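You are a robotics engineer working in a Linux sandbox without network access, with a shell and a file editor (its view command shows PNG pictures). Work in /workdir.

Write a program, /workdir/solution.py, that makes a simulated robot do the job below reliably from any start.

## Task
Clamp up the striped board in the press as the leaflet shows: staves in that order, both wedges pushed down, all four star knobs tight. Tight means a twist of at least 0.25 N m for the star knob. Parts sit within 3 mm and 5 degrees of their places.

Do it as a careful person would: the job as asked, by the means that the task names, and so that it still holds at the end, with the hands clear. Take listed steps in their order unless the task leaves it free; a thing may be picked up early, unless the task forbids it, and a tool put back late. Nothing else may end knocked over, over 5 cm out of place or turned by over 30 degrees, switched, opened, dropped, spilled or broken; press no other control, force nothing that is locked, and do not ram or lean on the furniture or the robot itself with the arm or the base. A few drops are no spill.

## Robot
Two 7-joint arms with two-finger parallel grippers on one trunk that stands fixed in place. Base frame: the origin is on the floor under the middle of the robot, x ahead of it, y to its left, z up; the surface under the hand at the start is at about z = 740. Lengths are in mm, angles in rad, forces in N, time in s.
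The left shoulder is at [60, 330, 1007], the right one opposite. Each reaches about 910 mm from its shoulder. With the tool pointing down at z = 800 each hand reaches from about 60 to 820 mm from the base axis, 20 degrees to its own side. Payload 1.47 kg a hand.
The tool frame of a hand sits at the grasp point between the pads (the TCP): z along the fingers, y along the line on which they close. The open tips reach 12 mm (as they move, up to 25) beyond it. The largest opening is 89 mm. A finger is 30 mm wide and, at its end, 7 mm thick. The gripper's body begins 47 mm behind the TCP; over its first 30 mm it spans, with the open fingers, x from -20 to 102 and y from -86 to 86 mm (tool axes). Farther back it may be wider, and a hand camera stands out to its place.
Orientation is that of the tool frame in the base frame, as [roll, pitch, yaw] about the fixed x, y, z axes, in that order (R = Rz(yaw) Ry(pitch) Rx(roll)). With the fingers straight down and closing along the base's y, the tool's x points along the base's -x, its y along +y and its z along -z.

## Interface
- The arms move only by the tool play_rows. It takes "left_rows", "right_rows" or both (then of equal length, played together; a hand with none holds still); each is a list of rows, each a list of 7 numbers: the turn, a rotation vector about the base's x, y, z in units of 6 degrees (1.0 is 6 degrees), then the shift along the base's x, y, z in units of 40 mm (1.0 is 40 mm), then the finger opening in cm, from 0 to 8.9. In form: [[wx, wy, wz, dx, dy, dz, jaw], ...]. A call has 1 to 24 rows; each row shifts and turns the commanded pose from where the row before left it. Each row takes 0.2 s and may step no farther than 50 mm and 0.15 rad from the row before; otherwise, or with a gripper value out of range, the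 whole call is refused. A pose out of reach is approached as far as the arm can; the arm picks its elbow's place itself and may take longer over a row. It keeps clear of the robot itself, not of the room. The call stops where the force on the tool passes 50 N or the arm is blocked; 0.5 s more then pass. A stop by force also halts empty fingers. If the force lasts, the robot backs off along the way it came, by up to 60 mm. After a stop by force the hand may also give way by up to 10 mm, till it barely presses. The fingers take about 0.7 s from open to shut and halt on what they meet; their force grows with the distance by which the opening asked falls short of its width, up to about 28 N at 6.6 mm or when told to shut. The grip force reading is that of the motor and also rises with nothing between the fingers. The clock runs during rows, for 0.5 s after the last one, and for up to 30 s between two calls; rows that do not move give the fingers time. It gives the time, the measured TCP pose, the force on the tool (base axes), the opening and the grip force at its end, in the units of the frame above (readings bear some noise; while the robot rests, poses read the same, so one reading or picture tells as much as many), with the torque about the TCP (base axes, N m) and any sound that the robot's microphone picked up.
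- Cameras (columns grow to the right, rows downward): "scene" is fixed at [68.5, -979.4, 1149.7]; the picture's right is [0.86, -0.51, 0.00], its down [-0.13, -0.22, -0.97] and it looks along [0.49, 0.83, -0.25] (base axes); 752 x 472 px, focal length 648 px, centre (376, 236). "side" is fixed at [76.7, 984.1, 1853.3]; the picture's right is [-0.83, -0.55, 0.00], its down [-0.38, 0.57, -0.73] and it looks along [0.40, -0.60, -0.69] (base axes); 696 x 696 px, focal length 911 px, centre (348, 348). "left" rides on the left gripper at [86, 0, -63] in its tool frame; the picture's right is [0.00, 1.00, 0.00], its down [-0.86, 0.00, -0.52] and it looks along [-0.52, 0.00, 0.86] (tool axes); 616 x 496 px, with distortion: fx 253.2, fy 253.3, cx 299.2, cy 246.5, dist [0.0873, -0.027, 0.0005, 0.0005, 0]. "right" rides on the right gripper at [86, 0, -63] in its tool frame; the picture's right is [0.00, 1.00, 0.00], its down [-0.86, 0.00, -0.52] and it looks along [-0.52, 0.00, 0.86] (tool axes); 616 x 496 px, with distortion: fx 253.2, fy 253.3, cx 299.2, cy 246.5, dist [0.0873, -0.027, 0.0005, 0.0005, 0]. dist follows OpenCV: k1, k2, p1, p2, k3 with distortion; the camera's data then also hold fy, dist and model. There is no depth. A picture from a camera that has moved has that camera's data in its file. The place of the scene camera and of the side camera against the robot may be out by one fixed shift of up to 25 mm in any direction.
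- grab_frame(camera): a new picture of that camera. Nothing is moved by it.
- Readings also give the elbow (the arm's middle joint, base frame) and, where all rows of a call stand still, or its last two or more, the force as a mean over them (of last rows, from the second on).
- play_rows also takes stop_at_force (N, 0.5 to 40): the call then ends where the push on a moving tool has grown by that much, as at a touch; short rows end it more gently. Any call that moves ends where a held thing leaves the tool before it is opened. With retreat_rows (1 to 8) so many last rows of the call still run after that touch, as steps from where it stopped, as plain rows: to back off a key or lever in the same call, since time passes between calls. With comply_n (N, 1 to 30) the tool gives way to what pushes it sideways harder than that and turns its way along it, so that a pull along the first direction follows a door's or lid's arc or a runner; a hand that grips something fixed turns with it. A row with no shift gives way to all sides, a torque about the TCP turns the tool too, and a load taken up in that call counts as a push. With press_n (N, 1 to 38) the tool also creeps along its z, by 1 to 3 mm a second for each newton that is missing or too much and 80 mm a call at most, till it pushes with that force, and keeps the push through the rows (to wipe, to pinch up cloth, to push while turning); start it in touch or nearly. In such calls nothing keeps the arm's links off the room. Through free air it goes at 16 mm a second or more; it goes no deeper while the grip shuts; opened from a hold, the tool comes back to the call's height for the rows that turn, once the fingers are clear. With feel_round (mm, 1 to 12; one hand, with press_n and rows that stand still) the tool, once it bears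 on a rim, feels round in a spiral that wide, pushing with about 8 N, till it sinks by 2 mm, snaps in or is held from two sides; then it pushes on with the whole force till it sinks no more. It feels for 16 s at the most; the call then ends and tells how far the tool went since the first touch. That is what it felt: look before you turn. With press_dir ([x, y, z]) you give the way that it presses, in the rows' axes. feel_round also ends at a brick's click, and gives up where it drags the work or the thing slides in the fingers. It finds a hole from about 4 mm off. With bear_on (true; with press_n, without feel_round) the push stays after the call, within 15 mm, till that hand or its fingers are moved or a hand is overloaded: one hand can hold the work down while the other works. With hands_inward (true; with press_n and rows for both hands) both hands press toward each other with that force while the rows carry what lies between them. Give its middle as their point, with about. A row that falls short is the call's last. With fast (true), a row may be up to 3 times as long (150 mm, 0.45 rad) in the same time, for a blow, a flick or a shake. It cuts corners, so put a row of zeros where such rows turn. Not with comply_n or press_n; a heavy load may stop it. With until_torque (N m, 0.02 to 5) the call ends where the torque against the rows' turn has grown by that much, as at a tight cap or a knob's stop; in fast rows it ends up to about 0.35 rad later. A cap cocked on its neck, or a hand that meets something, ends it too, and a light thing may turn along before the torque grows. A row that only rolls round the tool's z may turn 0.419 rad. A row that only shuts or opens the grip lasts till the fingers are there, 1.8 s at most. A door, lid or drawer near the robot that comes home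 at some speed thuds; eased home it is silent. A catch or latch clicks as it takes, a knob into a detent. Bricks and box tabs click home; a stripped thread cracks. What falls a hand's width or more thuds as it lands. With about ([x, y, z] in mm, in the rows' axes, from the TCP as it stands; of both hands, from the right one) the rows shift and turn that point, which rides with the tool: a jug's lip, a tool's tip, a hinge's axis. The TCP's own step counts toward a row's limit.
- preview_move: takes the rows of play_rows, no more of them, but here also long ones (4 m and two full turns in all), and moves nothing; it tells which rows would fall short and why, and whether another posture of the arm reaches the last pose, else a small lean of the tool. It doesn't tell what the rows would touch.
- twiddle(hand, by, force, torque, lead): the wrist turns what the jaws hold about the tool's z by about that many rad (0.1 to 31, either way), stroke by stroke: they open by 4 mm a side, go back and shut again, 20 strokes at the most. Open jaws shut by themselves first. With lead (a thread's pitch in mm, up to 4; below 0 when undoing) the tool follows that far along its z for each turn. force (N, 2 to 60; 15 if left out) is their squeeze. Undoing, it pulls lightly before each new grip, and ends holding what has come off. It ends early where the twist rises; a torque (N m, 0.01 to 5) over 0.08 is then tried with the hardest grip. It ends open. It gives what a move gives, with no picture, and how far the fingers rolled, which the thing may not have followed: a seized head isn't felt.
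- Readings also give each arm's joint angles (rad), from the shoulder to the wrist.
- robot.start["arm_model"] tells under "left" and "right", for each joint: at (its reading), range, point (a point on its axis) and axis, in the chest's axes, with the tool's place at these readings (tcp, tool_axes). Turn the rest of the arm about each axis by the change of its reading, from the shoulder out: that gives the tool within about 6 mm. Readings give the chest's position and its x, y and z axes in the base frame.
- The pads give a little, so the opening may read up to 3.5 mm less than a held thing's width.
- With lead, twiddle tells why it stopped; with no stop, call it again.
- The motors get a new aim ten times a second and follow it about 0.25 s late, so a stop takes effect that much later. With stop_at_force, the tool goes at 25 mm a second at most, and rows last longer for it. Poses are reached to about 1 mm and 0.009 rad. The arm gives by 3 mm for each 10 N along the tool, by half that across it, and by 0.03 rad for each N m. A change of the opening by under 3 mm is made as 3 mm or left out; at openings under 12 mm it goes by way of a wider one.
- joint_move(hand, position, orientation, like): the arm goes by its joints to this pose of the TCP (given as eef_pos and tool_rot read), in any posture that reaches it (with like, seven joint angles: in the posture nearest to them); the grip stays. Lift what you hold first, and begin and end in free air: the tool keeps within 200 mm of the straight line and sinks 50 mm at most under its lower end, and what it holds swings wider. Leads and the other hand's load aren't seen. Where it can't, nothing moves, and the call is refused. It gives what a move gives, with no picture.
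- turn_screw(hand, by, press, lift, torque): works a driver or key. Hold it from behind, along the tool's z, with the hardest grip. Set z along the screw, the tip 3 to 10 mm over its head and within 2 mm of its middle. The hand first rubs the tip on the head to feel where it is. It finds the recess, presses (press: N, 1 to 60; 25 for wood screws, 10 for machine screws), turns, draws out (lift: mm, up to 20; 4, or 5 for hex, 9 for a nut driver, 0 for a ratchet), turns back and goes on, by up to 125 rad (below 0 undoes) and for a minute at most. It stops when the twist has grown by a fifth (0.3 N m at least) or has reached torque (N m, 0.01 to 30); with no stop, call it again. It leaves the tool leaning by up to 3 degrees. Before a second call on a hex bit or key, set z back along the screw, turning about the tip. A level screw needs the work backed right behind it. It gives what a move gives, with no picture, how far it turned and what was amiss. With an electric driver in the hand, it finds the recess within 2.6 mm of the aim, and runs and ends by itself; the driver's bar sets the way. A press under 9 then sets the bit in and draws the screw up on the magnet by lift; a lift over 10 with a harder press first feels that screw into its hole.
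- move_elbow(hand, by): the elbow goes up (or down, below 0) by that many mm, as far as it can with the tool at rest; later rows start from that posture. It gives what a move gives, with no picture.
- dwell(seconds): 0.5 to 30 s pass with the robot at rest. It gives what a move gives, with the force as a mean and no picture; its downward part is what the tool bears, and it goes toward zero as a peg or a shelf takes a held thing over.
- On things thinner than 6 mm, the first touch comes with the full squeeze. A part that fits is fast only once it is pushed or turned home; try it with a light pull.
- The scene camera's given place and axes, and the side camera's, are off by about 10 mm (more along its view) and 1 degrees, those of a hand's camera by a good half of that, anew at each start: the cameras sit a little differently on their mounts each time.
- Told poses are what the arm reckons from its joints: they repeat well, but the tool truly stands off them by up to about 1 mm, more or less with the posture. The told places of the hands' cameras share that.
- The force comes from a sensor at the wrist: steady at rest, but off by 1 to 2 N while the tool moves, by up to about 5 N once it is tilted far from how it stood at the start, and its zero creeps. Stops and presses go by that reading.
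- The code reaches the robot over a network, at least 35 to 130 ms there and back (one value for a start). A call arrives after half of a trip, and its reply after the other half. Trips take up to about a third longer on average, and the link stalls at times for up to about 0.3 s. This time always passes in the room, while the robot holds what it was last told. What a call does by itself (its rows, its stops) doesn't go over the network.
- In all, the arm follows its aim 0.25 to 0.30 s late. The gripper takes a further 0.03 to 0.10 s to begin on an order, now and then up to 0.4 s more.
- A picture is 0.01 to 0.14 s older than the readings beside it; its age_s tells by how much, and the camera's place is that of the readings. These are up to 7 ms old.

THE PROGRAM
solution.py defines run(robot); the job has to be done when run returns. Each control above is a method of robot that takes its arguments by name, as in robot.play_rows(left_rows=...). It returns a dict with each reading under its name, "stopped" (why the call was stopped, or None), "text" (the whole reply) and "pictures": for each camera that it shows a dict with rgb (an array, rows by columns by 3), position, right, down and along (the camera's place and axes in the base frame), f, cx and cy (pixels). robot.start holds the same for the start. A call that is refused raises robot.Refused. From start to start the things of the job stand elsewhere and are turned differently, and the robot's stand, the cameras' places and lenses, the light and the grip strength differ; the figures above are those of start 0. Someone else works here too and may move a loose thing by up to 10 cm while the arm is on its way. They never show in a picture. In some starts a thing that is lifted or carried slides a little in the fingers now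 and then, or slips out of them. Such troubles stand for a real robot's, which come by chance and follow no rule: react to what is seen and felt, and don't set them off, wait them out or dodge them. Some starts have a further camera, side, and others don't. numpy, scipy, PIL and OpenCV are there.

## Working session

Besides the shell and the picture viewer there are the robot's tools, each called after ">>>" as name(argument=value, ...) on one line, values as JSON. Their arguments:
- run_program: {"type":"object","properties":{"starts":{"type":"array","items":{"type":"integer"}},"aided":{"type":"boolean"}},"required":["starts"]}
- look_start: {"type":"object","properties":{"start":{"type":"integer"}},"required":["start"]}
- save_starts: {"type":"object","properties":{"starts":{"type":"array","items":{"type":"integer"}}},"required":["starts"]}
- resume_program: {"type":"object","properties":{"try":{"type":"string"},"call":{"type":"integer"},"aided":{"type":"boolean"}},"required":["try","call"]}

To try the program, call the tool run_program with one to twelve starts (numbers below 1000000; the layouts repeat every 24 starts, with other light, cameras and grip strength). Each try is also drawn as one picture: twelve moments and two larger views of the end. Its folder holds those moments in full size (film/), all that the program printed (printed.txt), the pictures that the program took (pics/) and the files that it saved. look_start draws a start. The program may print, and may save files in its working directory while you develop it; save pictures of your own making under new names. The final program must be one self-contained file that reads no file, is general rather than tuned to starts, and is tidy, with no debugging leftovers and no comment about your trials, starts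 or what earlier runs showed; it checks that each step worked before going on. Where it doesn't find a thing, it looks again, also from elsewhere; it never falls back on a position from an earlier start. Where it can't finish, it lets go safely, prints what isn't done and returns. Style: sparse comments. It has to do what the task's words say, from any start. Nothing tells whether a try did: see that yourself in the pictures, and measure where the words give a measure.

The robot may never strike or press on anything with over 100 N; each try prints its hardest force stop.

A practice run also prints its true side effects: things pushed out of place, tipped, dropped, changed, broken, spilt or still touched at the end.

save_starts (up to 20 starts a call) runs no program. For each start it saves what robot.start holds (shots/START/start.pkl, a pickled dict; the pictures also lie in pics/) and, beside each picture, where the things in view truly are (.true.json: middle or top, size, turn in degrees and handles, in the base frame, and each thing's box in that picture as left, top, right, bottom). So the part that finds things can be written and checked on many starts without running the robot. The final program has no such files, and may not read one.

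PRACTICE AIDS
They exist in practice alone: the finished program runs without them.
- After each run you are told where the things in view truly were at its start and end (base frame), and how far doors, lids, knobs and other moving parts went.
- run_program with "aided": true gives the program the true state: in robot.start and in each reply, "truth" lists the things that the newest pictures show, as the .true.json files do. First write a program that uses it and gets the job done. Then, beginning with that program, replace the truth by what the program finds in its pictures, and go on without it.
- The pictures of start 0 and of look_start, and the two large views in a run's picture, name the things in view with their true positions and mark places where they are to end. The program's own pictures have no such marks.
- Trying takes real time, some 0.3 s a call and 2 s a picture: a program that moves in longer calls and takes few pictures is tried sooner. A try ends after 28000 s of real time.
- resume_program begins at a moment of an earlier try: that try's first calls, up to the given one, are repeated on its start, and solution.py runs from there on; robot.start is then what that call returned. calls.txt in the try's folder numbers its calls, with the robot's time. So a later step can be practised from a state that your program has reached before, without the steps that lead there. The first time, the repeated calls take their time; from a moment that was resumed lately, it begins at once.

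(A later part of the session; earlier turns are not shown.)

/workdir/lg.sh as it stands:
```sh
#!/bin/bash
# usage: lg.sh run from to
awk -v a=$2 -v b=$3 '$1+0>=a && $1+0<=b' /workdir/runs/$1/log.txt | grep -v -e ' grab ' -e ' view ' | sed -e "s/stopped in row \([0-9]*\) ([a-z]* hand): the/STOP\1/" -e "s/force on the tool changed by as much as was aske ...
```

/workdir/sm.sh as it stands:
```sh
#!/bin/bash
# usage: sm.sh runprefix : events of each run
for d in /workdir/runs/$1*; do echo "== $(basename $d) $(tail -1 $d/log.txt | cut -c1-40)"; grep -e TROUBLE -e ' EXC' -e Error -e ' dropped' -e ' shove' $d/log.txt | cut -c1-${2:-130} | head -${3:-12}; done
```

```bash
cd /workdir; sed -n 1,330p src/e_job.py
```

```text
from d_plan import *
# ---------------------------------------------------------------- the job

class Job:
    def __init__(self, robot):
        self.readings = dict(robot.start)
        self.left, self.right = self.arms = [Arm(robot, side, self.readings) for side in ("left", "right")]
        self.things, self.press, self.table = [], None, None
        self.active, self.held, self.hold, self.width = None, None, None, 0.0
        self.dropped = None
        self.knobs = {}
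        self.packed = 0.0  # width of the staves that lie against the fence

    def others(self, *things):
        return [thing for thing in self.things if thing not in things and thing is not self.held]

    def spare(self, kind):
        return [thing for thing in self.things if thing.kind is kind and thing.loose]

    # ------------------------------------------------------------ moving

    def use(self, arm):
        if self.active not in (None, arm):
            self.park(self.active)
        self.active = arm

    def park(self, arm):
        self.travel(arm, tool_pose(410, arm.shoulder[1] + 280 * arm.sign, TABLE + 230, 0.6 * arm.sign), 89)

    def travel(self, arm, goal, opening=None):
        """Goes up, across and down to the goal, as low as is clear."""
        start, others = arm.target, self.others()
        hands = [hand_shape(gap) for gap in {arm.gap, arm.gap if opening is None else opening}]
        lowest = max(start[2, 3], goal[2, 3])
        for z, draw_in in [(z, d) for z in np.arange(lowest, max(lowest, TABLE + 270) + 1, 14) for d in (0, 0.15, 0.3)]:
            a, b = (arm.within_reach(raised(T, z - T[2, 3])) for T in (start, goal))
            inner = [frame(T[:3, :3], T[:3, 3] + draw_in * (arm.shoulder - T[:3, 3]) * (1, 1, 0)) for T in (a, b)]
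            via = [a, *inner, b] if draw_in else [a, b]
            path = np.array([arm.pose_at(q) for q in arm.steps(arm.coordinates(a), via[1:], 15, 0.1)])
            room = min(clearance(path, hand, others).min() for hand in hands)
            if self.held:
                room = min(room, clearance(path @ inv(self.hold), self.held.kind.shape, others).min())
            if room > 12:
                break
        else:
            raise Trouble("no clear way for the hand")
        note("travel", arm.side, z, draw_in, goal)
        if z - start[2, 3] > 5 and start[2, 3] < TABLE + 130:
            self.move(arm, via.pop(0), stride=30)
        arm.lift_elbow()
        self.move(arm, *via, goal, opening=opening)
        if difference(arm.pose, goal)[0] > 5:
            self.move(arm, goal)
        if difference(arm.pose, goal)[0] > 8:
            raise Trouble("the hand fell short")

    def move(self, arm, *poses, **options):
        stopped = arm.go(*poses, **options)
        self.check_hold(arm)
        if stopped:
            raise Trouble(f"the hand was stopped: {stopped}")

    def check_hold(self, arm):
        if self.held:
            self.held.pose = arm.pose @ inv(self.hold)
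            if arm.gap < self.width - 5:
                self.things, self.dropped, self.held = self.others(), self.held, None
                raise Trouble(f"the {self.dropped.kind.name} slipped out")

    # ------------------------------------------------------------ looking

    def look_from(self, arm, x, y, height, yaw=0, tilt=30):
        self.use(arm)
        self.travel(arm, arm.within_reach(tool_pose(x, y, TABLE + height, rad(yaw), rad(tilt))), 89)
        return arm.look()

    def overview(self, arm):
        stands = [(400, 420, 15), (720, 440, 30), (590, 130, 30)] if arm is self.left else [(400, -350, 15), (720, -330, 30), (450, 0, 20)]
        return [self.look_from(arm, x, y, 250, 0, tilt) for x, y, tilt in stands]

    def survey(self):
        """Finds the press, calibrates both hand cameras on it and finds the parts."""
        views, close, seen = [], [], []
        for arm in self.arms:
            own = self.overview(arm)
            press = find_press(own)
            for x, y in ((620, 250), (620, -150), (480, 100)):
                if press is None:
                    own.append(self.look_from(arm, x, y, 270))
                    press = find_press(own)
            if press is None:
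                raise Trouble("the press was not found")
            x, y, _ = apply(press, (-120, 0, 0))
            for yaw in (-80, 80):
                own.append(self.look_from(arm, x, y + 15 * (arm.sign - 1), 160, yaw, 15))
            for view in own[2:]:
                pose = find_press([view], press)
                if pose is not None:
                    close.append(view), seen.append(pose)
            views += own
        if min(sum(view.eye is arm.eye for view in close) for arm in self.arms) < 2:
            raise Trouble("the press was not seen well enough")
        pose, support = calibrate(close, seen)
        note("press", pose, support, *[inv(CAMERA) @ arm.eye.mount for arm in self.arms])
        for view in views:
            view.refresh()
        self.press = Thing(PRESS, pose)
        self.things, self.table = [self.press], find_table(views, pose)
        leaflet = find_leaflet(views, pose)
        if leaflet is not None:
            self.things.append(Thing(LEAFLET, leaflet))
        self.find_missing(views)

    def open_area(self, without=None):
        """The part of the grid where the table is free."""
        area = self.table.copy()
        for thing in self.others(without):
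            area &= ~footprint(thing.kind, thing.pose)
        return area

    def find_missing(self, views):
        for kind, count in {HOLDER: 1, **STOCK}.items():
            count -= sum(thing.kind is kind for thing in self.things)
            if count:
                self.things += find_parts(kind, views, self.open_area(), self.others(), count)

    def update(self, view, near):
        """Measures the loose things near a point anew, and looks for those that are no longer where they were."""
        gone = []
        for thing in self.others():
            if thing.loose and norm((thing.at - near)[:2]) < 90 + thing.kind.half[0] and showing([view], thing.at):
                guesses = [thing.pose] + [thing.pose @ flat(0, 0, 0, pi)] * (thing.kind is WEDGE)
                merit, pose = judge(thing.kind, guesses, [view], self.others(thing))
                note("update", thing.kind.name, merit, pose, pose[:3, 3] - thing.at)
                if merit > 0.5:
                    thing.pose = pose
                else:
                    gone.append(thing)
        self.things = self.others(*gone)
        self.find_missing([view])
        note("view", view, self)

    def search(self, kind):
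        """Looks over the whole table until a spare thing of the kind is known."""
        views = []
        for arm in sorted(self.arms, key=lambda arm: arm is not self.active):
            views += self.overview(arm)
            self.find_missing(views)
            if self.spare(kind):
                return
        raise Trouble(f"no {kind.name} was found")

    # ------------------------------------------------------------ choosing

    def spots(self, thing):
        """Free places on the table to set a thing down, the handiest first."""
        room = cv2.distanceTransform(self.open_area(thing).astype(np.uint8), cv2.DIST_L2, 5) * CELL
        half, spots = thing.kind.half, []
        along = np.linspace(-1, 1, 9) * max(half[0] - half[1], 0)
        for x in range(340, 700, 30):
            for y in range(-420, 540, 30):
                for yaw in rad(np.arange(0, 1 if thing.kind is KNOB else 360 if thing.kind is WEDGE else 180, 30)):
                    i = ((x + along * np.cos(yaw) - GRID_X[0, 0]) / CELL).astype(int)
                    j = ((y + along * np.sin(yaw) - GRID_Y[0, 0]) / CELL).astype(int)
                    margin = room[i, j].min() - half[1]
                    if margin > 20:
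                        cost = np.hypot(x - 450, y - self.press.at[1] / 2) / 100 + max(55 - margin, 0) / 8
                        spots.append((flat(x, y, 0, yaw) @ thing.kind.rests[0], cost + abs(wrap(yaw)) * (thing.kind is WEDGE)))
        return sorted(spots, key=lambda spot: spot[1])

    def direct(self, thing, goals, others):
        plans = [Picks(arm, thing, others).plan(goals) for arm in self.arms]
        for plan in filter(None, plans):
            plan.cost += 0.8 * (plan.arm is not self.active)
        return min(filter(None, plans), key=lambda plan: plan.cost, default=None)

    def by_way_of_table(self, thing, goals):
        """A plan that sets the thing down where it can be taken straight to its goal."""
        others = self.others(thing)
        for square in (True, False)[:1 + (thing.kind is WEDGE)]:
            picks = [p for p in (Picks(arm, thing, others, square) for arm in self.arms) if len(p.costs)]
            plans = []
            for spot in self.spots(thing)[:80] if picks else ():
                plan = min(filter(None, (p.plan([spot]) for p in picks)), key=lambda plan: plan.cost, default=None)
                onward = plan and self.direct(Thing(thing.kind, spot[0]), goals, others)
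                if onward:
                    plan.cost, plan.final = plan.cost + onward.cost + 6, False
                    plans.append(plan)
                    if len(plans) == 4:
                        break
            if plans:
                return min(plans, key=lambda plan: plan.cost)

    def choose(self, things, goals):
        def preference(plan):
            return plan.cost - plan.thing.at[0] / 120

        plans = [plan for plan in (self.direct(thing, goals, self.others(thing)) for thing in things) if plan]
        if min([plan.cost for plan in plans], default=np.inf) > 13:
            plans += [plan for plan in (self.by_way_of_table(thing, goals) for thing in things) if plan]
        return min(plans, key=preference, default=None)

    # ------------------------------------------------------------ handling

    def stand_off(self, arm, tool):
        """Where the camera has a good look at what the tool is about to touch."""
        return arm.within_reach(raised(tool, 62) @ flat(0, 0, -35))

    def still_there(self, arm, thing, tool):
        """Has a close look before the tool goes to a thing. Returns how far it lies off, or None if it was moved."""
        self.use(arm)
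        self.travel(arm, self.stand_off(arm, tool), 89)
        before = thing.pose
        self.update(arm.look(), thing.at)
        shift, turn = difference(before, thing.pose)
        if thing in self.things and shift < 8 and (turn < 0.3 or thing.kind is KNOB):
            return frame(p=thing.at - before[:3, 3]) if thing.kind is KNOB else thing.pose @ inv(before)

    def take(self, kind, goals):
        """Picks up a thing of the kind so that it can be set on one of the goals. Returns the arm."""
        if self.held:
            if self.held.kind is kind and self.way_to_put(goals):
                return self.active
            self.set_down(self.active, self.spots(self.held)[:80])
        for _ in range(12):
            if self.dropped:
                self.find_dropped()
            if not self.spare(kind):
                self.search(kind)
            plan = self.choose(self.spare(kind), goals)
            if plan is None:
                self.make_room(self.spare(kind))
            elif self.pick(plan):
                if plan.final:
                    return plan.arm
                self.set_down(plan.arm, plan.goals)
        raise Trouble(f"no {kind.name} could be picked up")

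    def descend(self, arm, tool, height=30):
        """Brings empty fingers down to a pose, feeling their way."""
        arm.settle(raised(tool, height))
        if arm.go(tool, stride=5, stop_at_force=6):
            arm.rise(60)
            raise Trouble("the fingers met something on their way down")

    def pick(self, plan):
        """Returns whether the thing was taken; it is not if a close look calls for a new plan."""
        arm, thing, tool = plan.arm, plan.thing, plan.tool
        note("plan", arm.side, thing.kind.name, plan.final, plan.cost, thing.pose, plan.tool, plan.opening, plan.goals[0][0])
        offset = self.still_there(arm, thing, tool)
        if offset is None:
            return False
        tool = offset @ tool
        if clearance([tool], hand_shape(plan.opening), self.others(thing))[0] < 0.8 or arm.stretch(tool) > arm.STRETCH + 3:
            return False
        arm.go(arm.within_reach(raised(tool, 50)), opening=plan.opening)
        self.descend(arm, tool, 34)
        arm.grip(0)
        note("gap", arm.gap, plan.width)
        least, most = (20, 42) if thing.kind is WEDGE and not plan.final else (plan.width - 4, plan.width + 2.5)
        if not least < arm.gap < most:
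            arm.grip(max(plan.opening, arm.gap + 6))
            arm.rise(60)
            raise Trouble(f"the fingers did not close on the {thing.kind.name}")
        slip = inv(tool) @ arm.pose
        slip = nudge((slip[0, 3], 0, slip[2, 3], 0, 100 * logv(slip[:3, :3])[1], 0))
        self.held, self.hold, self.width = thing, inv(thing.pose) @ tool @ slip, arm.gap
        self.move(arm, arm.within_reach(raised(arm.target, 30)), stride=10)
        return True

    def room_plans(self, things):
        """For things that cannot be picked up as they lie: the best shove, and a plan to move a neighbour instead."""
        ways = [way for thing in things for way in shoves(self.arms, thing, self.others(thing))]
        way = min(ways, key=lambda way: way[0], default=None)
        if way is None or way[0] > 30:
            apart = {other: min(spacing(thing, other) for thing in things) for other in self.others(*things) if other.loose}
            for other in sorted(apart, key=apart.get):
                if apart[other] < (60 if other.kind is KNOB else 120) and other.kind is not HOLDER:
                    plan = self.direct(other, self.spots(other)[:40], self.others(other))
                    if plan:
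                        return None, plan
        return way, None

    def make_room(self, things):
        way, plan = self.room_plans(things)
        if way:
            self.shove(*way[1:])
        elif not plan:
            raise Trouble(f"the {things[0].kind.name} cannot be reached")
        elif self.pick(plan):
            self.set_down(plan.arm, plan.goals)

    def shove(self, arm, thing, opening, start, shift, pose):
        note("shove", arm.side, thing.kind.name, thing.pose, opening, start, shift, pose)
        offset = self.still_there(arm, thing, start)
        if offset is not None:
            arm.go(arm.within_reach(raised(offset @ start, 50)), opening=opening)
            self.descend(arm, offset @ start)
            arm.touch(shift, 10, 5)
            arm.go(frame(p=-4 * shift / norm(shift)) @ arm.target)
            arm.rise(50)
            thing.pose = offset @ pose

    def find_dropped(self):
        thing, self.dropped = self.dropped, None
        arm = self.active
        x, y, _ = thing.at
        note("dropped", thing.kind.name, thing.pose)
        views = [self.look_from(arm, x, y, 170, np.degrees(arm.bearing(thing.pose)) + yaw, 15) for yaw in (-70, 0, 70)]
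        self.find_missing(views)

    def measure_hold(self, view):
        """Sees how the held thing sits in the fingers."""
        kind, axes = self.held.kind, view.tool[:3, :3]
        pose = view.tool @ inv(self.hold)
        guesses = [pose @ flat(0, 0, 0, yaw) for yaw in rad(np.array((0, 15, 30, 45)))] if kind is KNOB else [pose]
        level = pose[:3, :3] if kind is KNOB else flat(0, 0, 0, heading(axes[:, 1]) - pi / 2)[:3, :3]
        steady = judge(kind, guesses, [view], [], sigma=(2, 2, 0, 0, 0, 20) if kind is KNOB else (2, 0.5, 0, 0, 0, 0.5),
                       axes=level, reaches=(7, 5, 3, 2))
        slid = judge(kind, guesses, [view], [], sigma=(4, 0.5, 4, 0.5, 8, 0.5), axes=axes, reaches=(14, 10, 7, 5, 3, 2))
        merit, fitted = slid if slid[0] > steady[0] + (0.17 if kind in (WEDGE, KNOB) else 0.03) else steady
        note("hold", steady[0], inv(pose) @ steady[1], slid[0], inv(pose) @ slid[1], "slid" if fitted is slid[1] else "")
        if merit > 0.4:
            self.held.pose, self.hold = fitted, inv(fitted) @ view.tool

    def way_to_put(self, goals):
        return best_put(self.active, self.held.kind, self.hold[None], np.array([self.width]), np.zeros(1), goals, self.others())

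    def line_up(self, arm, goals, height):
        """Holds the thing a little above a goal and measures it against the press. Returns its pose at the goal."""
```

```bash
cd /workdir; sed -n 330,610p src/e_job.py
```

```text
        """Holds the thing a little above a goal and measures it against the press. Returns its pose at the goal."""
        for _ in range(4):
            best = self.way_to_put(goals)
            if best is None:
                raise Trouble(f"the {self.held.kind.name} cannot be set in its place as it is held")
            goal = best[2]
            hover = arm.within_reach(raised(goal @ self.hold, height))
            self.travel(arm, hover)
            view = arm.look()
            before = self.hold
            self.measure_hold(view)
            press, support, amount = refit(PRESS, self.press.pose, [view], self.others(self.press) + [self.held],
                                           sigma=(1, 1, 0, 0, 0, 0.4), reaches=(6, 4, 3, 2))
            note("local press", support, amount, inv(self.press.pose) @ press)
            note("view", view, self)
            if self.held.kind is KNOB:
                goal = goal @ flat(0, 0, 0, heading((before @ inv(self.hold))[:3, 0]))
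            shift, turn = difference(raised(goal @ self.hold, height), hover)
            if shift < 8 and turn < 0.06:
                near = norm((goal[:3, 3] - apply(press, (-90, 0, 0)))[:2]) < 160
                return press @ inv(self.press.pose) @ goal if near and support > 0.4 and amount > 30 else goal
        raise Trouble(f"the {self.held.kind.name} keeps sliding in the fingers")

    def lower(self, arm, pose, start, force, stride=2.0):
        """Lowers the held thing from a height above the pose onto it. Returns how far above it it stopped."""
        tool = pose @ self.hold
        arm.settle(raised(tool, start))
        self.check_hold(arm)
        arm.go(tool, stride=stride, stop_at_force=force)
        self.check_hold(arm)
        note("lower", arm.pose[:3, 3] - tool[:3, 3])
        return arm.pose[2, 3] - tool[2, 3]

    def release(self, arm, pose, play=5, height=35):
        arm.grip(self.width + play)
        self.held.pose, self.held = pose, None
        arm.rise(height)

    def set_down(self, arm, goals):
        pose = self.line_up(arm, goals, 60)
        self.move(arm, raised(pose @ self.hold, 30))
        self.lower(arm, raised(pose, -0.7), 26, 4, stride=3)
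        self.release(arm, pose, 14, 50)

    # ------------------------------------------------------------ steps

    def in_press(self, x, y, z, yaw=0.0):
        return self.press.pose @ flat(x, y, z, yaw)

    def off_place(self, thing, place):
        """How a thing lies against its place: shifts along the press's axes, and the turn."""
        turn = min(difference(thing.pose @ twin, place)[1] for twin in thing.kind.twins)
        return (thing.at - place[:3, 3]) @ self.press.pose[:3, :3], turn

    def confirm(self, thing, place, most=2.7):
        """Looks whether a thing sits in its place."""
        view = self.active.look()
        merit, thing.pose = judge(thing.kind, [place], [view], self.others(thing), sigma=(3, 3, 3, 3, 3, 3))
        shift, turn = self.off_place(thing, place)
        note("confirm", thing.kind.name, merit, shift, turn)
        note("view", view, self)
        if merit < 0.45 or norm(shift) > most or turn > 0.08:
            self.things, self.dropped = self.others(thing), thing
            raise Trouble(f"the {thing.kind.name} is not in its place")
        thing.pose, thing.loose = place, False

    def lay_stave(self, kind):
        width = 2 * kind.half[1]
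        place = self.in_press(-self.packed - width / 2, 0, BED + 11, pi / 2)
        if self.dropped:
            self.find_dropped()
        for stave in self.spare(kind):
            shift, turn = self.off_place(stave, place)
            if stave is not self.held and norm(shift[1:]) < 4 and turn < 0.12 and -165 < shift[0] - self.packed - width < 0:
                break
        else:
            gaps = [gap for gap in (11, 13, 18, 28, 40, 55, 70, 85) if self.packed + gap + width < 159.5]
            goals = [(frame(p=-gap * self.press.pose[:3, 0]) @ place, gap / 40) for gap in gaps]
            arm = self.take(kind, goals)
            stave, pose = self.held, self.line_up(arm, goals, 36)
            if self.lower(arm, pose, 26, 3) > 3:
                raise Trouble("the stave came down on something")
            self.release(arm, pose, 3.5)
        self.push_home(stave, place)
        self.confirm(stave, place)
        self.packed += width

    def push_home(self, stave, place):
        """Pushes a stave along the bed until it lies against the fence or the stave before it."""
        half, others = stave.kind.half[1], self.others(stave)
        x0, x1 = (apply(inv(self.press.pose), T[:3, 3])[0] - half for T in (stave.pose, place))
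        choices = []
        for arm in self.arms:
            for opening, opening_cost in ((60, 0), (0, 1.5)):
                for tilt in TILTS[:7]:
                    tip = finger_reach(opening)
                    front, low = tip * np.sin(tilt) + 15 * np.cos(tilt), tip * np.cos(tilt) + 15 * np.sin(tilt)
                    start, end = (self.press.pose @ tool_pose(x - front, 0, BED + 3.5 + low, 0, tilt) for x in (x0 - 5, x1))
                    cost = strain(arm, end) + crowding([start], opening, others)[0] + 6 * tilt + opening_cost + 4 * (arm is not self.active)
                    choices.append((cost, arm, opening, start, end))
        cost, arm, opening, start, end = min(choices, key=lambda choice: choice[0])
        if not np.isfinite(cost):
            raise Trouble("the stave cannot be pushed home")
        self.use(arm)
        self.travel(arm, raised(start, 34), opening)
        self.descend(arm, start)
        ahead = self.press.pose[:3, 0]
        if not arm.go(frame(p=-4 * ahead) @ end, stride=5, stop_at_force=8):
            arm.touch(9 * ahead, 7)
        note("pushed", (end[:3, 3] - arm.pose[:3, 3]) @ ahead, arm.read("contact_force"))
        arm.go(frame(p=-4 * ahead) @ arm.pose)
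        stave.pose = place
        arm.rise(60)

    def set_wedge(self, slot):
        place = self.in_press(-self.packed - 16, slot, BED + 25)
        arm = self.take(WEDGE, [(place, 0)])
        wedge, (ahead, across, up) = self.held, self.press.pose[:3, :3].T
        pose = self.line_up(arm, [(place, 0)], 36)
        # Between the slots there is room to feel for the last stave with the wedge's foot.
        self.move(arm, pose @ flat(-9, -slot, 36) @ self.hold)
        if arm.touch(-22 * up, 4, 4) or not arm.touch(20 * ahead, 4):
            arm.rise(25)
            raise Trouble("the wedge did not find the last stave")
        pose = pose @ flat((arm.pose @ inv(self.hold) - pose)[:3, 3] @ ahead, 0, 0)
        note("felt", inv(place) @ pose)
        self.move(arm, pose @ flat(-3, -slot, 32) @ self.hold, pose @ flat(-2, 0, 30) @ self.hold, stride=15)
        for side in (0, 1.2, -1.2, 2.4, -2.4):
            if self.lower(arm, pose @ flat(-1.5, side, 12), 15, 4, stride=1.5) < 3.5:
                break
            arm.rise(6)
        else:
            raise Trouble("the wedge did not go into its slot")
        arm.go(pose @ flat(0, side, -2) @ self.hold, stride=1.5, stop_at_force=8)
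        note("wedge", arm.pose[:3, 3] - (pose @ self.hold)[:3, 3])
        self.release(arm, place, 12, 55)
        self.confirm(wedge, place, 6)

    def press_down(self, wedge):
        choices = []
        for arm in self.arms:
            for tilt in TILTS[:5]:
                low = 24.5 * np.cos(tilt) + 15 * np.sin(tilt)
                back = (15 * np.cos(tilt) - 24.5 * np.sin(tilt) - 3) * (tilt > 0)
                tool = wedge.pose @ tool_pose(3 + back, 0, 25 + low, 0, tilt)
                choices.append((strain(arm, tool) + 30 * tilt + 2 * (arm is not self.active), arm, tool))
        _, arm, tool = min(choices, key=lambda choice: choice[0])
        self.use(arm)
        self.travel(arm, raised(tool, 25), 0)
        arm.settle(raised(tool, 22))
        arm.go(raised(tool, -6), stride=2.5, stop_at_force=3)
        note("touch", arm.pose[2, 3] - tool[2, 3], arm.read("contact_force"))
        pressed = arm.go(raised(tool, -20), stride=1, stop_at_force=30)
        height = arm.pose[2, 3] - tool[2, 3]
        note("pressed", height, arm.read("contact_force"))
        arm.rise(30)
        if not pressed or height > 3:
            raise Trouble("the wedge is not down")

    def lay_bar(self, y):
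        place = self.in_press(BAR_X, y, BED + 33)
        goals = [(place, 0)]
        arm = self.take(BAR, goals)
        bar = self.held
        pose = self.line_up(arm, goals, 50)
        for dx, dy in AROUND:
            if self.lower(arm, frame(p=(dx, dy, 0)) @ pose, 43, 4) < 3:
                break
            arm.go(raised(pose @ self.hold, 45), stride=5)
        else:
            raise Trouble("the bar did not go over the studs")
        self.release(arm, place, 12, 60)
        self.confirm(bar, place)

    def start_knob(self, stud):
        goals = [(self.in_press(*stud, STUD_TOP + 11), 0)]
        arm = self.take(KNOB, goals)
        knob, pose = self.held, self.line_up(arm, goals, 14)
        for dx, dy in AROUND:
            if self.lower(arm, frame(p=(dx, dy, -10)) @ pose, 15, 4, stride=1.2) < 6:
                break
        else:
            raise Trouble("the knob did not go onto its stud")
        note("started", inv(self.press.pose) @ knob.pose)
        self.release(arm, self.in_press(*stud, THREAD_TOP), 12, 45)
        self.knob_height(knob)
        knob.loose, self.knobs[stud] = False, knob

    def knob_height(self, knob):
        """Looks how high a knob sits on its stud."""
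        view = self.active.look()
        guesses = [knob.pose @ flat(0, 0, 0, yaw) for yaw in rad(np.array((0, 15, 30, 45)))]
        merit, pose = judge(KNOB, guesses, [view], self.others(knob), sigma=(0.4, 0.4, 5, 0, 0, 20))
        note("knob", merit, inv(self.press.pose) @ pose, knob.at[2] - TABLE)
        note("view", view, self)
        if merit < 0.4:
            self.things, self.dropped = self.others(knob), knob
            raise Trouble("the knob is not on its stud")
        return pose[2, 3] - TABLE

    def arc(self, knob):
        """The longest clockwise stroke round a knob: the arm, its first tool pose and the angle."""
        yaws, best = rad(np.arange(175, -176, -5)), (-np.inf,)
        for arm in self.arms:
            base = flat(*knob.at, arm.bearing(knob.pose))
            for tilt in TILTS[:8]:
                hold = grasp(KNOB, np.array([0, 0, 1.0]), np.array([0, -1.0, 0]), tilt, 14 + 6 * np.sin(tilt))
                tools = np.array([base @ flat(0, 0, 0, yaw) @ hold for yaw in yaws])
                ok = arm.reaches(tools) & (clearance(tools, hand_shape(46), self.others(knob)) > 1.5)
                for a, b in np.flatnonzero(np.diff(np.r_[0, ok, 0])).reshape(-1, 2):
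                    worth = np.log(b - a) - 1.5 * tilt + 0.2 * (arm is self.active)
                    best = max(best, (worth, arm, tools[a], yaws[a] - yaws[b - 1]), key=lambda choice: choice[0])
        if best[0] < 1:
            raise Trouble("there is no room to turn the knob")
        return best[1:]

    def stroke(self, arm, knob, span, torque):
        """Grips a knob and turns it by the span, or until it takes the torque. Returns the angle and the torque."""
        zero, start, yaw = arm.read("wrist_torque")[2], arm.target, arm.aim[3]
        arm.grip(0)
        if not 30 < arm.gap < 42:
            arm.grip(50)
            raise Trouble("the fingers did not close on the knob")
        angles = np.linspace(0, span, int(span / 0.27) + 2)[1:]
        path = [raised(swung(start, knob.at, -angle), -PITCH * angle / 2 / pi) for angle in angles]
        free = knob.at[2] - TABLE - PITCH * span / 2 / pi > THREAD_SEAT + 0.5
        stopped = arm.go(*path, turn=0.3 if free else 0.1, fast=bool(free), until_torque=0.6 * torque + 0.1 * free)
        twist = arm.read("wrist_torque")[2] - zero
        for _ in range(20 if stopped else 0):
            if twist > torque or yaw - arm.aim[3] > span:
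                break
            arm.go(swung(arm.target, knob.at, -0.035))
            twist = arm.read("wrist_torque")[2] - zero
        angle = yaw - arm.aim[3]
        arm.grip(50)
        return angle, twist

    def screw(self, stud, torque, height=THREAD_SEAT - 4):
        """Turns a knob clockwise until it takes the torque or is down to the height."""
        knob = self.knobs[stud]
        arm, tool, span = self.arc(knob)
        note("arc", arm.side, span, tool)
        self.use(arm)
        self.travel(arm, raised(tool, 40), 50)
        self.descend(arm, tool)
        while True:
            left = (knob.at[2] - TABLE - height) / PITCH * 2 * pi
            angle, twist = self.stroke(arm, knob, min(span, max(left, 0.3)), torque)
            tool, knob.pose = (raised(T, -PITCH * angle / 2 / pi) for T in (tool, knob.pose))
            note("stroke", angle, twist, knob.at[2] - TABLE)
            if twist > torque or left - angle < 0.3:
                break
            arm.go(*[swung(tool, knob.at, -a) for a in np.linspace(angle, 0, int(angle / 0.38) + 2)[1:]], turn=0.42, fast=True)
            arm.sync()
            arm.go(tool)
        arm.rise(45)
        seen = self.knob_height(knob)
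        if twist < torque and height < THREAD_SEAT or seen > max(height, THREAD_SEAT) + 2.7:
            knob.pose[2, 3] = TABLE + max(seen, THREAD_SEAT)
            raise Trouble("the knob did not go down its thread")

    def steps(self):
        yield "find the press and the parts", self.survey
        for n, name in enumerate(ORDER):
            yield f"lay stave {n + 1} ({name})", partial(self.lay_stave, STAVES[name])
        for slot in SLOTS:
            yield "set a wedge", partial(self.set_wedge, slot)
        yield "push the wedges down", lambda: [self.press_down(t) for t in self.things * 2 if t.kind is WEDGE]
        for y in BAR_Y:
            yield "lay a bar", partial(self.lay_bar, y)
        for y in BAR_Y:
            # One knob alone would lever the bar up, so both come down before either is tightened.
            back, front = ((x, y) for x in STUD_X)
            yield "put on a front knob", partial(self.start_knob, front)
            yield "run it down", partial(self.screw, front, SNUG, THREAD_SEAT + 1.1)
            yield "put on a back knob", partial(self.start_knob, back)
            yield "run it down", partial(self.screw, back, SNUG)
            yield "tighten the front knob", partial(self.screw, front, TIGHT)
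            yield "tighten the back knob", partial(self.screw, back, TIGHT)
        yield "clear the hands", lambda: self.park(self.active)
```

```bash
cd /workdir; ls runs | tail -12; ./sm.sh 016 130 6; grep -h -e ' confirm' runs/016*/log.txt | cut -c1-100 | head -70
```

```text
012_start21
013_start16
014_start16
015_start16
016_start48
016_start51
016_start53
016_start58
016_start60
016_start61
016_start63
016_start65
== 016_start48  277  404.1 TROUBLE no padauk was found
 187  275.6 TROUBLE the padauk is not in its place
 187  275.6 dropped padauk <640.8 102.6 770.1 | -0.6 1.4 90.8>
 217  317.9 TROUBLE no padauk was found
 236  345.7 TROUBLE no padauk was found
 256  374.2 TROUBLE no padauk was found
 277  404.1 TROUBLE no padauk was found
== 016_start51  541  791.9 DONE
 186  280.8 shove left ash <887.0 528.9 751.0 | 0.0 0.0 79.5> 0 <906.6 443.9 771.6 y-10.5 t55.0> [-121.9   22.6    0. ] <853.6 549
== 016_start53   96  161.5 TROUBLE the stave came down 
  53  110.8 TROUBLE the hand was stopped on its way
  54  111.7 TROUBLE the walnut slipped out
  54  111.7 dropped walnut <692.9 150.6 804.5 | -0.2 0.0 89.8>
  81  146.8 TROUBLE the stave came down on something
  87  152.2 TROUBLE the stave came down on something
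  96  161.5 TROUBLE the stave came down on something
== 016_start58   59  103.3 TROUBLE the walnut cannot be
  50   94.4 TROUBLE the stave came down on something
  59  103.3 TROUBLE the stave came down on something
  59  103.3 TROUBLE the walnut cannot be set in its place as it is held
  59  103.3 TROUBLE the walnut cannot be set in its place as it is held
  59  103.3 TROUBLE the walnut cannot be set in its place as it is held
== 016_start60  150  234.0 TROUBLE the stave came down 
  65  116.0 TROUBLE the walnut is not in its place
  65  116.0 dropped walnut <723.2 3.6 775.9 | 1.8 -0.2 89.9>
 122  205.4 TROUBLE the stave came down on something
 129  212.0 TROUBLE the stave came down on something
 135  218.6 TROUBLE the stave came down on something
 144  227.5 TROUBLE the stave came down on something
== 016_start61   98  159.4 TROUBLE the stave came down 
  50  102.4 TROUBLE the walnut slipped out
  50  102.4 dropped walnut <692.2 50.2 804.7 | -0.2 -0.3 -90.0>
  78  141.3 TROUBLE the stave came down on something
  84  146.8 TROUBLE the stave came down on something
  90  152.2 TROUBLE the stave came down on something
  98  159.4 TROUBLE the stave came down on something
== 016_start63  390  577.2 TROUBLE the wedge is not dow
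 158  240.1 shove left padauk <815.4 380.6 751.0 | 0.0 0.0 89.4> 0 <783.2 461.0 779.2 y-0.6 t45.0> [94. -1.  0.] <845.8 371.1 751.
 172  264.7 shove left padauk <861.9 373.4 751.0 | 0.0 0.0 65.4> 60 <888.1 361.4 771.6 y-24.6 t55.0> [-30.9  14.2   0. ] <834.6 38
 357  524.8 TROUBLE the wedge is not down
 366  538.6 TROUBLE the wedge is not down
 372  549.8 TROUBLE the wedge is not down
 381  563.5 TROUBLE the wedge is not down
== 016_start65  283  419.9 TROUBLE no padauk was found
 172  263.9 TROUBLE the padauk slipped out
 172  263.9 dropped padauk <392.4 297.8 781.3 | 0.2 0.1 163.1>
 212  318.8 TROUBLE the padauk is not in its place
 212  318.8 dropped padauk <640.6 46.8 769.6 | -1.4 -1.3 89.2>
 243  362.3 TROUBLE no padauk was found
 263  391.0 TROUBLE no padauk was found
  69  118.4 confirm walnut 0.80 [ 0.4 -0.7  0.7] 0.04
  99  158.2 confirm ash 0.66 [ 0.2 -0.3  0.6] 0.03
 128  197.8 confirm padauk 0.85 [ 0.3 -0.2  1. ] 0.01
 156  236.1 confirm walnut 0.80 [0.1 0.2 1. ] 0.02
 187  275.6 confirm padauk 0.82 [0.4 2.5 1.1] 0.03
  67  119.2 confirm walnut 0.83 [ 0.2 -0.4  0.5] 0.04
  94  157.1 confirm ash 0.78 [ 0.2 -0.5  0.7] 0.03
 125  198.8 confirm padauk 0.85 [ 0.1 -0.2  1. ] 0.02
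 155  238.6 confirm walnut 0.77 [ 0.1 -0.   0.9] 0.03
 186  280.8 confirm padauk 0.84 [ 0.2 -1.4  0.6] 0.06
 232  353.3 confirm ash 0.80 [0.2 0.1 0.3] 0.03
 266  400.1 confirm walnut 0.76 [ 0.1 -1.7  1.1] 0.01
 318  471.4 confirm wedge 0.87 [-0.8  0.2  0.3] 0.02
 377  549.3 confirm wedge 0.87 [-1.  -0.8  0.1] 0.03
 423  621.4 confirm bar 0.94 [-0.8 -0.8  1.1] 0.00
 442  645.7 confirm bar 0.96 [ 0.1 -0.8  1. ] 0.01
  65  116.0 confirm walnut 0.82 [1.5 3.4 6.9] 0.03
 101  170.9 confirm walnut 0.70 [ 0.5 -0.2  0.7] 0.03
  68  118.6 confirm walnut 0.82 [-0.  -0.1  0.6] 0.03
  98  157.7 confirm ash 0.74 [-0.  -0.3  0.5] 0.02
 127  197.8 confirm padauk 0.84 [-0.1 -0.9  0.5] 0.02
 158  240.1 confirm walnut 0.77 [-0.  -1.1  0.7] 0.03
 219  332.9 confirm padauk 0.84 [0.1 0.2 0.2] 0.06
 250  373.2 confirm ash 0.82 [ 0.1 -0.8  0.4] 0.02
 277  410.4 confirm walnut 0.79 [-0.2  0.1  1. ] 0.02
 303  450.2 confirm wedge 0.92 [-2.   0.1  0.2] 0.01
 351  512.5 confirm wedge 0.88 [-1.4 -0.7 -0.8] 0.02
  72  128.4 confirm walnut 0.89 [ 0.1 -1.3  0.6] 0.04
 105  170.6 confirm ash 0.74 [ 0.2 -1.   0.4] 0.03
 131  207.4 confirm padauk 0.85 [ 0.2 -1.   0.6] 0.01
 163  251.9 confirm walnut 0.80 [ 0.1 -0.3  0.7] 0.02
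 212  318.8 confirm padauk 0.81 [ 0.4 -2.8  0.6] 0.04
```

```bash
cd /workdir; ./lg.sh 016_start58 30 59 | head -50; echo; ./lg.sh 016_start60 45 66 | head -40
```

```text
 30 53.3 travel right 900.00 0 <612.3 -26.2 900.0 y80.0 t15.0>
 31 58.8 . r 24 <611.7 -26.1 899.4 y80.2 t15.0> F [ 0. -1.5 -0.3] T 0.24 -0.01 0.01 g 88.7 
 32 59.6 . r 1 <611.8 -26.2 899.4 y80.2 t15.0> F [ 0.2 -1.7 -0.3] T 0.25 0.03 0.02 g 88.7 
 33 59.6 press <731.7 0.5 740.0 | 0.0 0.0 0.1> 0.77 <2.5 7.3 -1.2 | -0.1 -0.1 0.7> <2.0 -1.4 -1.1 | -0.4 0.3 0.1>
 33 59.6 found holder 0.74 <678.4 -361.5 750.0 | 0.0 0.0 -0.2> 0.67
 33 59.6 found walnut 0.93 <711.2 305.6 751.0 | 0.0 0.0 88.2> 0.92
 33 59.6 found walnut 0.90 <901.4 338.8 751.0 | 0.0 0.0 94.1> 0.91
 33 59.6 found walnut 0.89 <380.5 -339.2 751.0 | 0.0 0.0 157.7> 0.92
 33 59.6 found ash 0.92 <754.9 280.2 751.0 | 0.0 0.0 90.2> 0.83
 33 59.6 found ash 0.81 <570.1 190.0 751.0 | 0.0 0.0 21.3> 0.60
 33 59.6 found padauk 0.93 <564.6 424.2 751.0 | 0.0 0.0 57.7> 0.88
 33 59.6 found padauk 0.80 <380.8 139.0 751.0 | 0.0 0.0 91.4> 0.89
 33 59.6 found bar 0.76 <583.4 -176.6 751.0 | 0.0 0.0 167.6> 0.76
 33 59.6 found bar 0.74 <675.9 -253.2 751.0 | 0.0 0.0 4.3> 0.88
 33 59.6 found wedge 0.93 <892.8 -388.9 765.0 | 0.0 0.0 15.0> 0.86
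 33 59.6 found wedge 0.70 <462.4 -97.3 765.0 | 0.0 0.0 30.8> 0.79
 33 59.6 found knob 0.81 <760.6 -327.1 771.0 | 0.0 0.0 30.9> 0.54
 33 59.6 found knob 0.79 <689.8 -326.8 771.0 | 0.0 0.0 31.0> 0.54
 33 59.6 found knob 0.78 <689.7 -397.5 771.0 | 0.0 0.0 30.6> 0.51
 33 59.6 found knob 0.76 <760.5 -397.7 771.0 | 0.0 0.0 30.7> 0.50
 33 59.6 STEP 1 lay stave 1 (walnut)
 33 59.6 plan right walnut True 2.68 <380.5 -339.2 751.0 | 0.0 0.0 157.7> <402.7 -348.3 769.0 y-22.3 t0.0> 38.00 <711.7 0.4 769.0 | 0.0 0.0 90.1>
 33 59.6 travel right 900.00 0 <402.7 -348.3 866.0 y-22.3 t0.0>
 34 74.8 . r 16 <402.1 -348.4 865.5 y-22.3 t0.2> F [ 0.2 -0.2 0.4] T 0.02 0.01 0.01 g 88.7 
 35 75.6 . r 1 <401.8 -348.3 865.5 y-22.3 t0.1> F [ 0. -0.1 0. ] T 0.02 0.00 0.00 g 88.7 
 36 75.6 update walnut 0.87 <380.2 -337.8 751.0 | 0.0 0.0 157.4> [-0.3 1.3 0. ]
 37 77.4 . r 2 <401.0 -346.4 818.4 y-22.4 t0.2> F [ 0.2 -0.1 -0.2] T 0.02 0.03 0.00 g 38.0 
 38 78.4 . r 2 <401.3 -346.4 802.7 y-22.4 t0.2> F [ 0.1 -0.2 0.1] T 0.03 0.01 0.00 g 37.7 
 39 79.2 . r 1 <402.0 -347.4 802.9 y-22.9 t0.4> F [ 0. -0.1 -0.1] T 0.01 0.00 0.01 g 38.0 
 40 80.1 . r 1 <401.9 -347.6 803.0 y-22.9 t0.4> F [ 0. -0.4 0.2] T 0.07 -0.01 0.01 g 37.7 
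 41 80.9 . r 1 <402.6 -346.9 802.5 y-22.4 t0.2> F [ 0.1 -0.5 0.1] T 0.07 0.02 0.00 g 38.0 
 41 80.9 settle [ 0.3 0.2 -0.5] [0.4 0.2 0.4]
 42 82.9 . r 7 <402.7 -347.2 768.3 y-22.4 t0.2> F [-0.1 -0.3 0.2] T 0.05 -0.03 0.00 g 37.7 {'saf': 6} 
 43 83.9 . r 1 <402.7 -347.2 768.5 y-22.5 t0.2> F [-0.3 -0.4 0. ] T 0.05 -0.07 0.00 g 18.0 
 43 83.9 gap 18.00 18.00
 44 85.2 . r 3 <402.2 -347.4 799.0 y-22.4 t0.1> F [-0.2 -0.3 -0.5] T 0.03 -0.03 0.00 g 18.0 
 44 85.2 travel right 864.50 0 <682.8 -24.0 822.5 y-89.9 t0.2>
 45 86.4 . r 3 <401.8 -347.2 864.3 y-22.4 t0.2> F [ 0.1 -0.2 -1. ] T 0.03 0.00 0.00 g 18.0 
 46 89.8 . r 13 <682.4 -23.8 821.8 y-89.7 t0.1> F [-0.1 0. -1.4] T -0.01 0.00 0.01 g 18.0 
 47 90.6 . r 1 <682.6 -23.7 822.3 y-89.7 t0.1> F [-0.2 -0.1 -0.7] T 0.00 -0.02 0.01 g 18.0 
 48 90.6 hold 0.61 <-0.2 0.7 -0.0 | 0.0 -0.0 -0.2> 0.69 <-0.9 0.8 2.1 | -0.0 -0.4 -0.1> slid
 48 90.6 local press 0.53 393.67 <-0.7 0.3 0.0 | 0.0 0.0 0.1>
 49 91.8 . r 2 <683.0 -22.3 810.3 y-89.6 t0.1> F [-0.3 -0.5 -0.3] T 0.06 -0.04 0.00 g 18.0 
 49 91.8 settle [ 0.1 0.5 -0.3] [0.2 0.2 0.1]
 50 94.4 . r 13 <683.5 -22.1 795.0 y-89.7 t0.1> F [-0.2 -0.1 -0.8] T 0.00 -0.03 0.00 g 18.0 {'saf': 3} STOP10 force; the commanded pose now lies on the row's line, as far along as the tool g
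 50 94.4 lower [ 0.6 0.7 10.4]
 50 94.4 TROUBLE the stave came down on something
 50 94.4 STEP 1 lay stave 1 (walnut)
 50 94.4 travel right 820.56 0 <668.6 -23.1 820.6 y-89.8 t0.1>
 51 95.2 . r 1 <681.9 -22.8 819.5 y-89.6 t0.3> F [-0.3 -0.4 -0.9] T 0.05 -0.05 0.00 g 18.0 

 45 87.5 . l 1 <662.6 348.1 768.8 y94.1 t0.2> F [-0.3 0.4 0. ] T -0.07 -0.02 0.01 g 17.9 
 45 87.5 gap 17.90 18.00
 46 88.7 . l 3 <662.6 348.7 798.9 y94.1 t0.2> F [-0.1 0.5 -1.2] T -0.05 -0.03 -0.01 g 17.9 
 46 88.7 travel left 822.80 0 <681.7 23.8 822.8 y89.9 t0.1>
 47 89.7 . l 1 <662.6 348.3 822.4 y94.1 t0.2> F [-0.1 0.3 -0.7] T -0.02 -0.03 -0.01 g 17.9 
 48 90.9 . l 0 <662.6 348.2 822.9 y94.0 t0.1> F [-0.1 0.6 -1. ] T -0.06 -0.02 -0.01 g 17.9 {'hand': 'left', 'by': 300} 
 49 93.5 . l 10 <681.1 24.4 822.2 y90.0 t0.2> F [-0.4 0.2 -0.6] T -0.02 -0.06 0.00 g 17.9 
 50 94.3 . l 1 <681.1 24.5 822.0 y90.0 t0.2> F [-0.3 0.2 -0.9] T -0.01 -0.04 0.00 g 17.9 
 51 94.3 hold 0.76 <-0.3 0.0 -0.0 | 0.0 0.0 -0.0> 0.79 <-0.3 0.1 -0.5 | -0.0 0.6 0.1> slid
 51 94.3 local press 0.75 347.76 <-0.1 -0.1 0.0 | 0.0 0.0 0.1>
 52 95.2 . l 1 <680.9 24.4 813.4 y90.0 t0.9> F [ 0.1 0.5 -1. ] T -0.06 0.00 0.00 g 17.9 
 53 96.0 . l 1 <681.9 23.7 813.6 y90.0 t0.6> F [-0.1 0.4 -0.8] T -0.04 -0.03 0.00 g 17.9 
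 53 96.0 settle [0.3 0. 0.1] [ 0.1 -0.3 0.3]
 54 99.2 . l 13 <682.0 24.4 787.9 y90.0 t0.5> F [-0.1 0.5 -0.5] T -0.10 -0.04 0.02 g 17.9 {'saf': 3} 
 54 99.2 lower [0.4 0.7 0.4]
 55 100.6 . l 1 <682.1 24.1 787.1 y90.0 t0.5> F [ 0. 0.5 -0.2] T -0.08 -0.01 0.01 g 21.2 
 56 101.6 . l 2 <682.0 24.0 822.6 y90.0 t0.5> F [-0.5 0.3 -0.5] T -0.05 -0.08 0.00 g 21.2 
 56 101.6 travel left 822.51 0 <649.7 0.3 818.5 y-0.1 t8.0>
 57 105.6 . l 15 <649.6 0.1 818.8 y-0.2 t7.9> F [-0.3 0.3 -0.2] T -0.04 -0.05 -0.01 g 60.1 
 58 106.4 . l 1 <649.7 0.7 814.3 y-0.1 t7.8> F [ 0. 0.5 -0.2] T -0.07 -0.03 0.00 g 60.1 
 58 106.4 settle [-0. 0.4 -0.2] [-0.1 0.3 0.4]
 59 108.2 . l 6 <649.4 0.6 783.9 y-0.1 t7.8> F [-0.1 0.2 0. ] T -0.02 -0.02 0.00 g 60.1 {'saf': 6} 
 60 110.6 . l 9 <691.0 0.9 784.0 y-0.1 t7.8> F [-0.1 0.2 -0.4] T -0.02 -0.02 0.00 g 60.1 {'saf': 8} 
 61 113.0 . l 10 <694.4 0.2 784.2 y0.0 t7.5> F [-1.1 0.5 -0.2] T -0.06 -0.03 0.02 g 60.1 {'saf': 7} STOP9 force; the commanded pose now lies on the row's line, as far along as the tool got
 61 113.0 pushed 0.46 [-1.1 0.5 -0.2]
 62 113.8 . l 1 <690.8 0.3 784.6 y0.0 t8.3> F [-0.6 0.4 -0.1] T -0.05 -0.10 -0.01 g 60.1 
 63 115.2 . l 4 <690.7 0.3 843.4 y0.0 t8.2> F [-0.5 0.4 -0.9] T -0.05 -0.11 0.01 g 60.1 
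 64 116.0 . l 1 <690.9 0.3 844.2 y0.0 t8.2> F [-0.3 0.2 -0.5] T -0.03 -0.06 0.00 g 60.1 
 65 116.0 confirm walnut 0.82 [1.5 3.4 6.9] 0.03
 65 116.0 TROUBLE the walnut is not in its place
 65 116.0 STEP 1 lay stave 1 (walnut)
 65 116.0 dropped walnut <723.2 3.6 775.9 | 1.8 -0.2 89.9>
 65 116.0 travel left 910.00 0 <707.4 11.4 910.0 y-96.2 t15.0>
 66 117.5 . l 3 <691.1 0.8 910.1 y0.0 t8.3> F [-0.5 0.1 0.1] T -0.01 -0.08 0.00 g 60.1 
```

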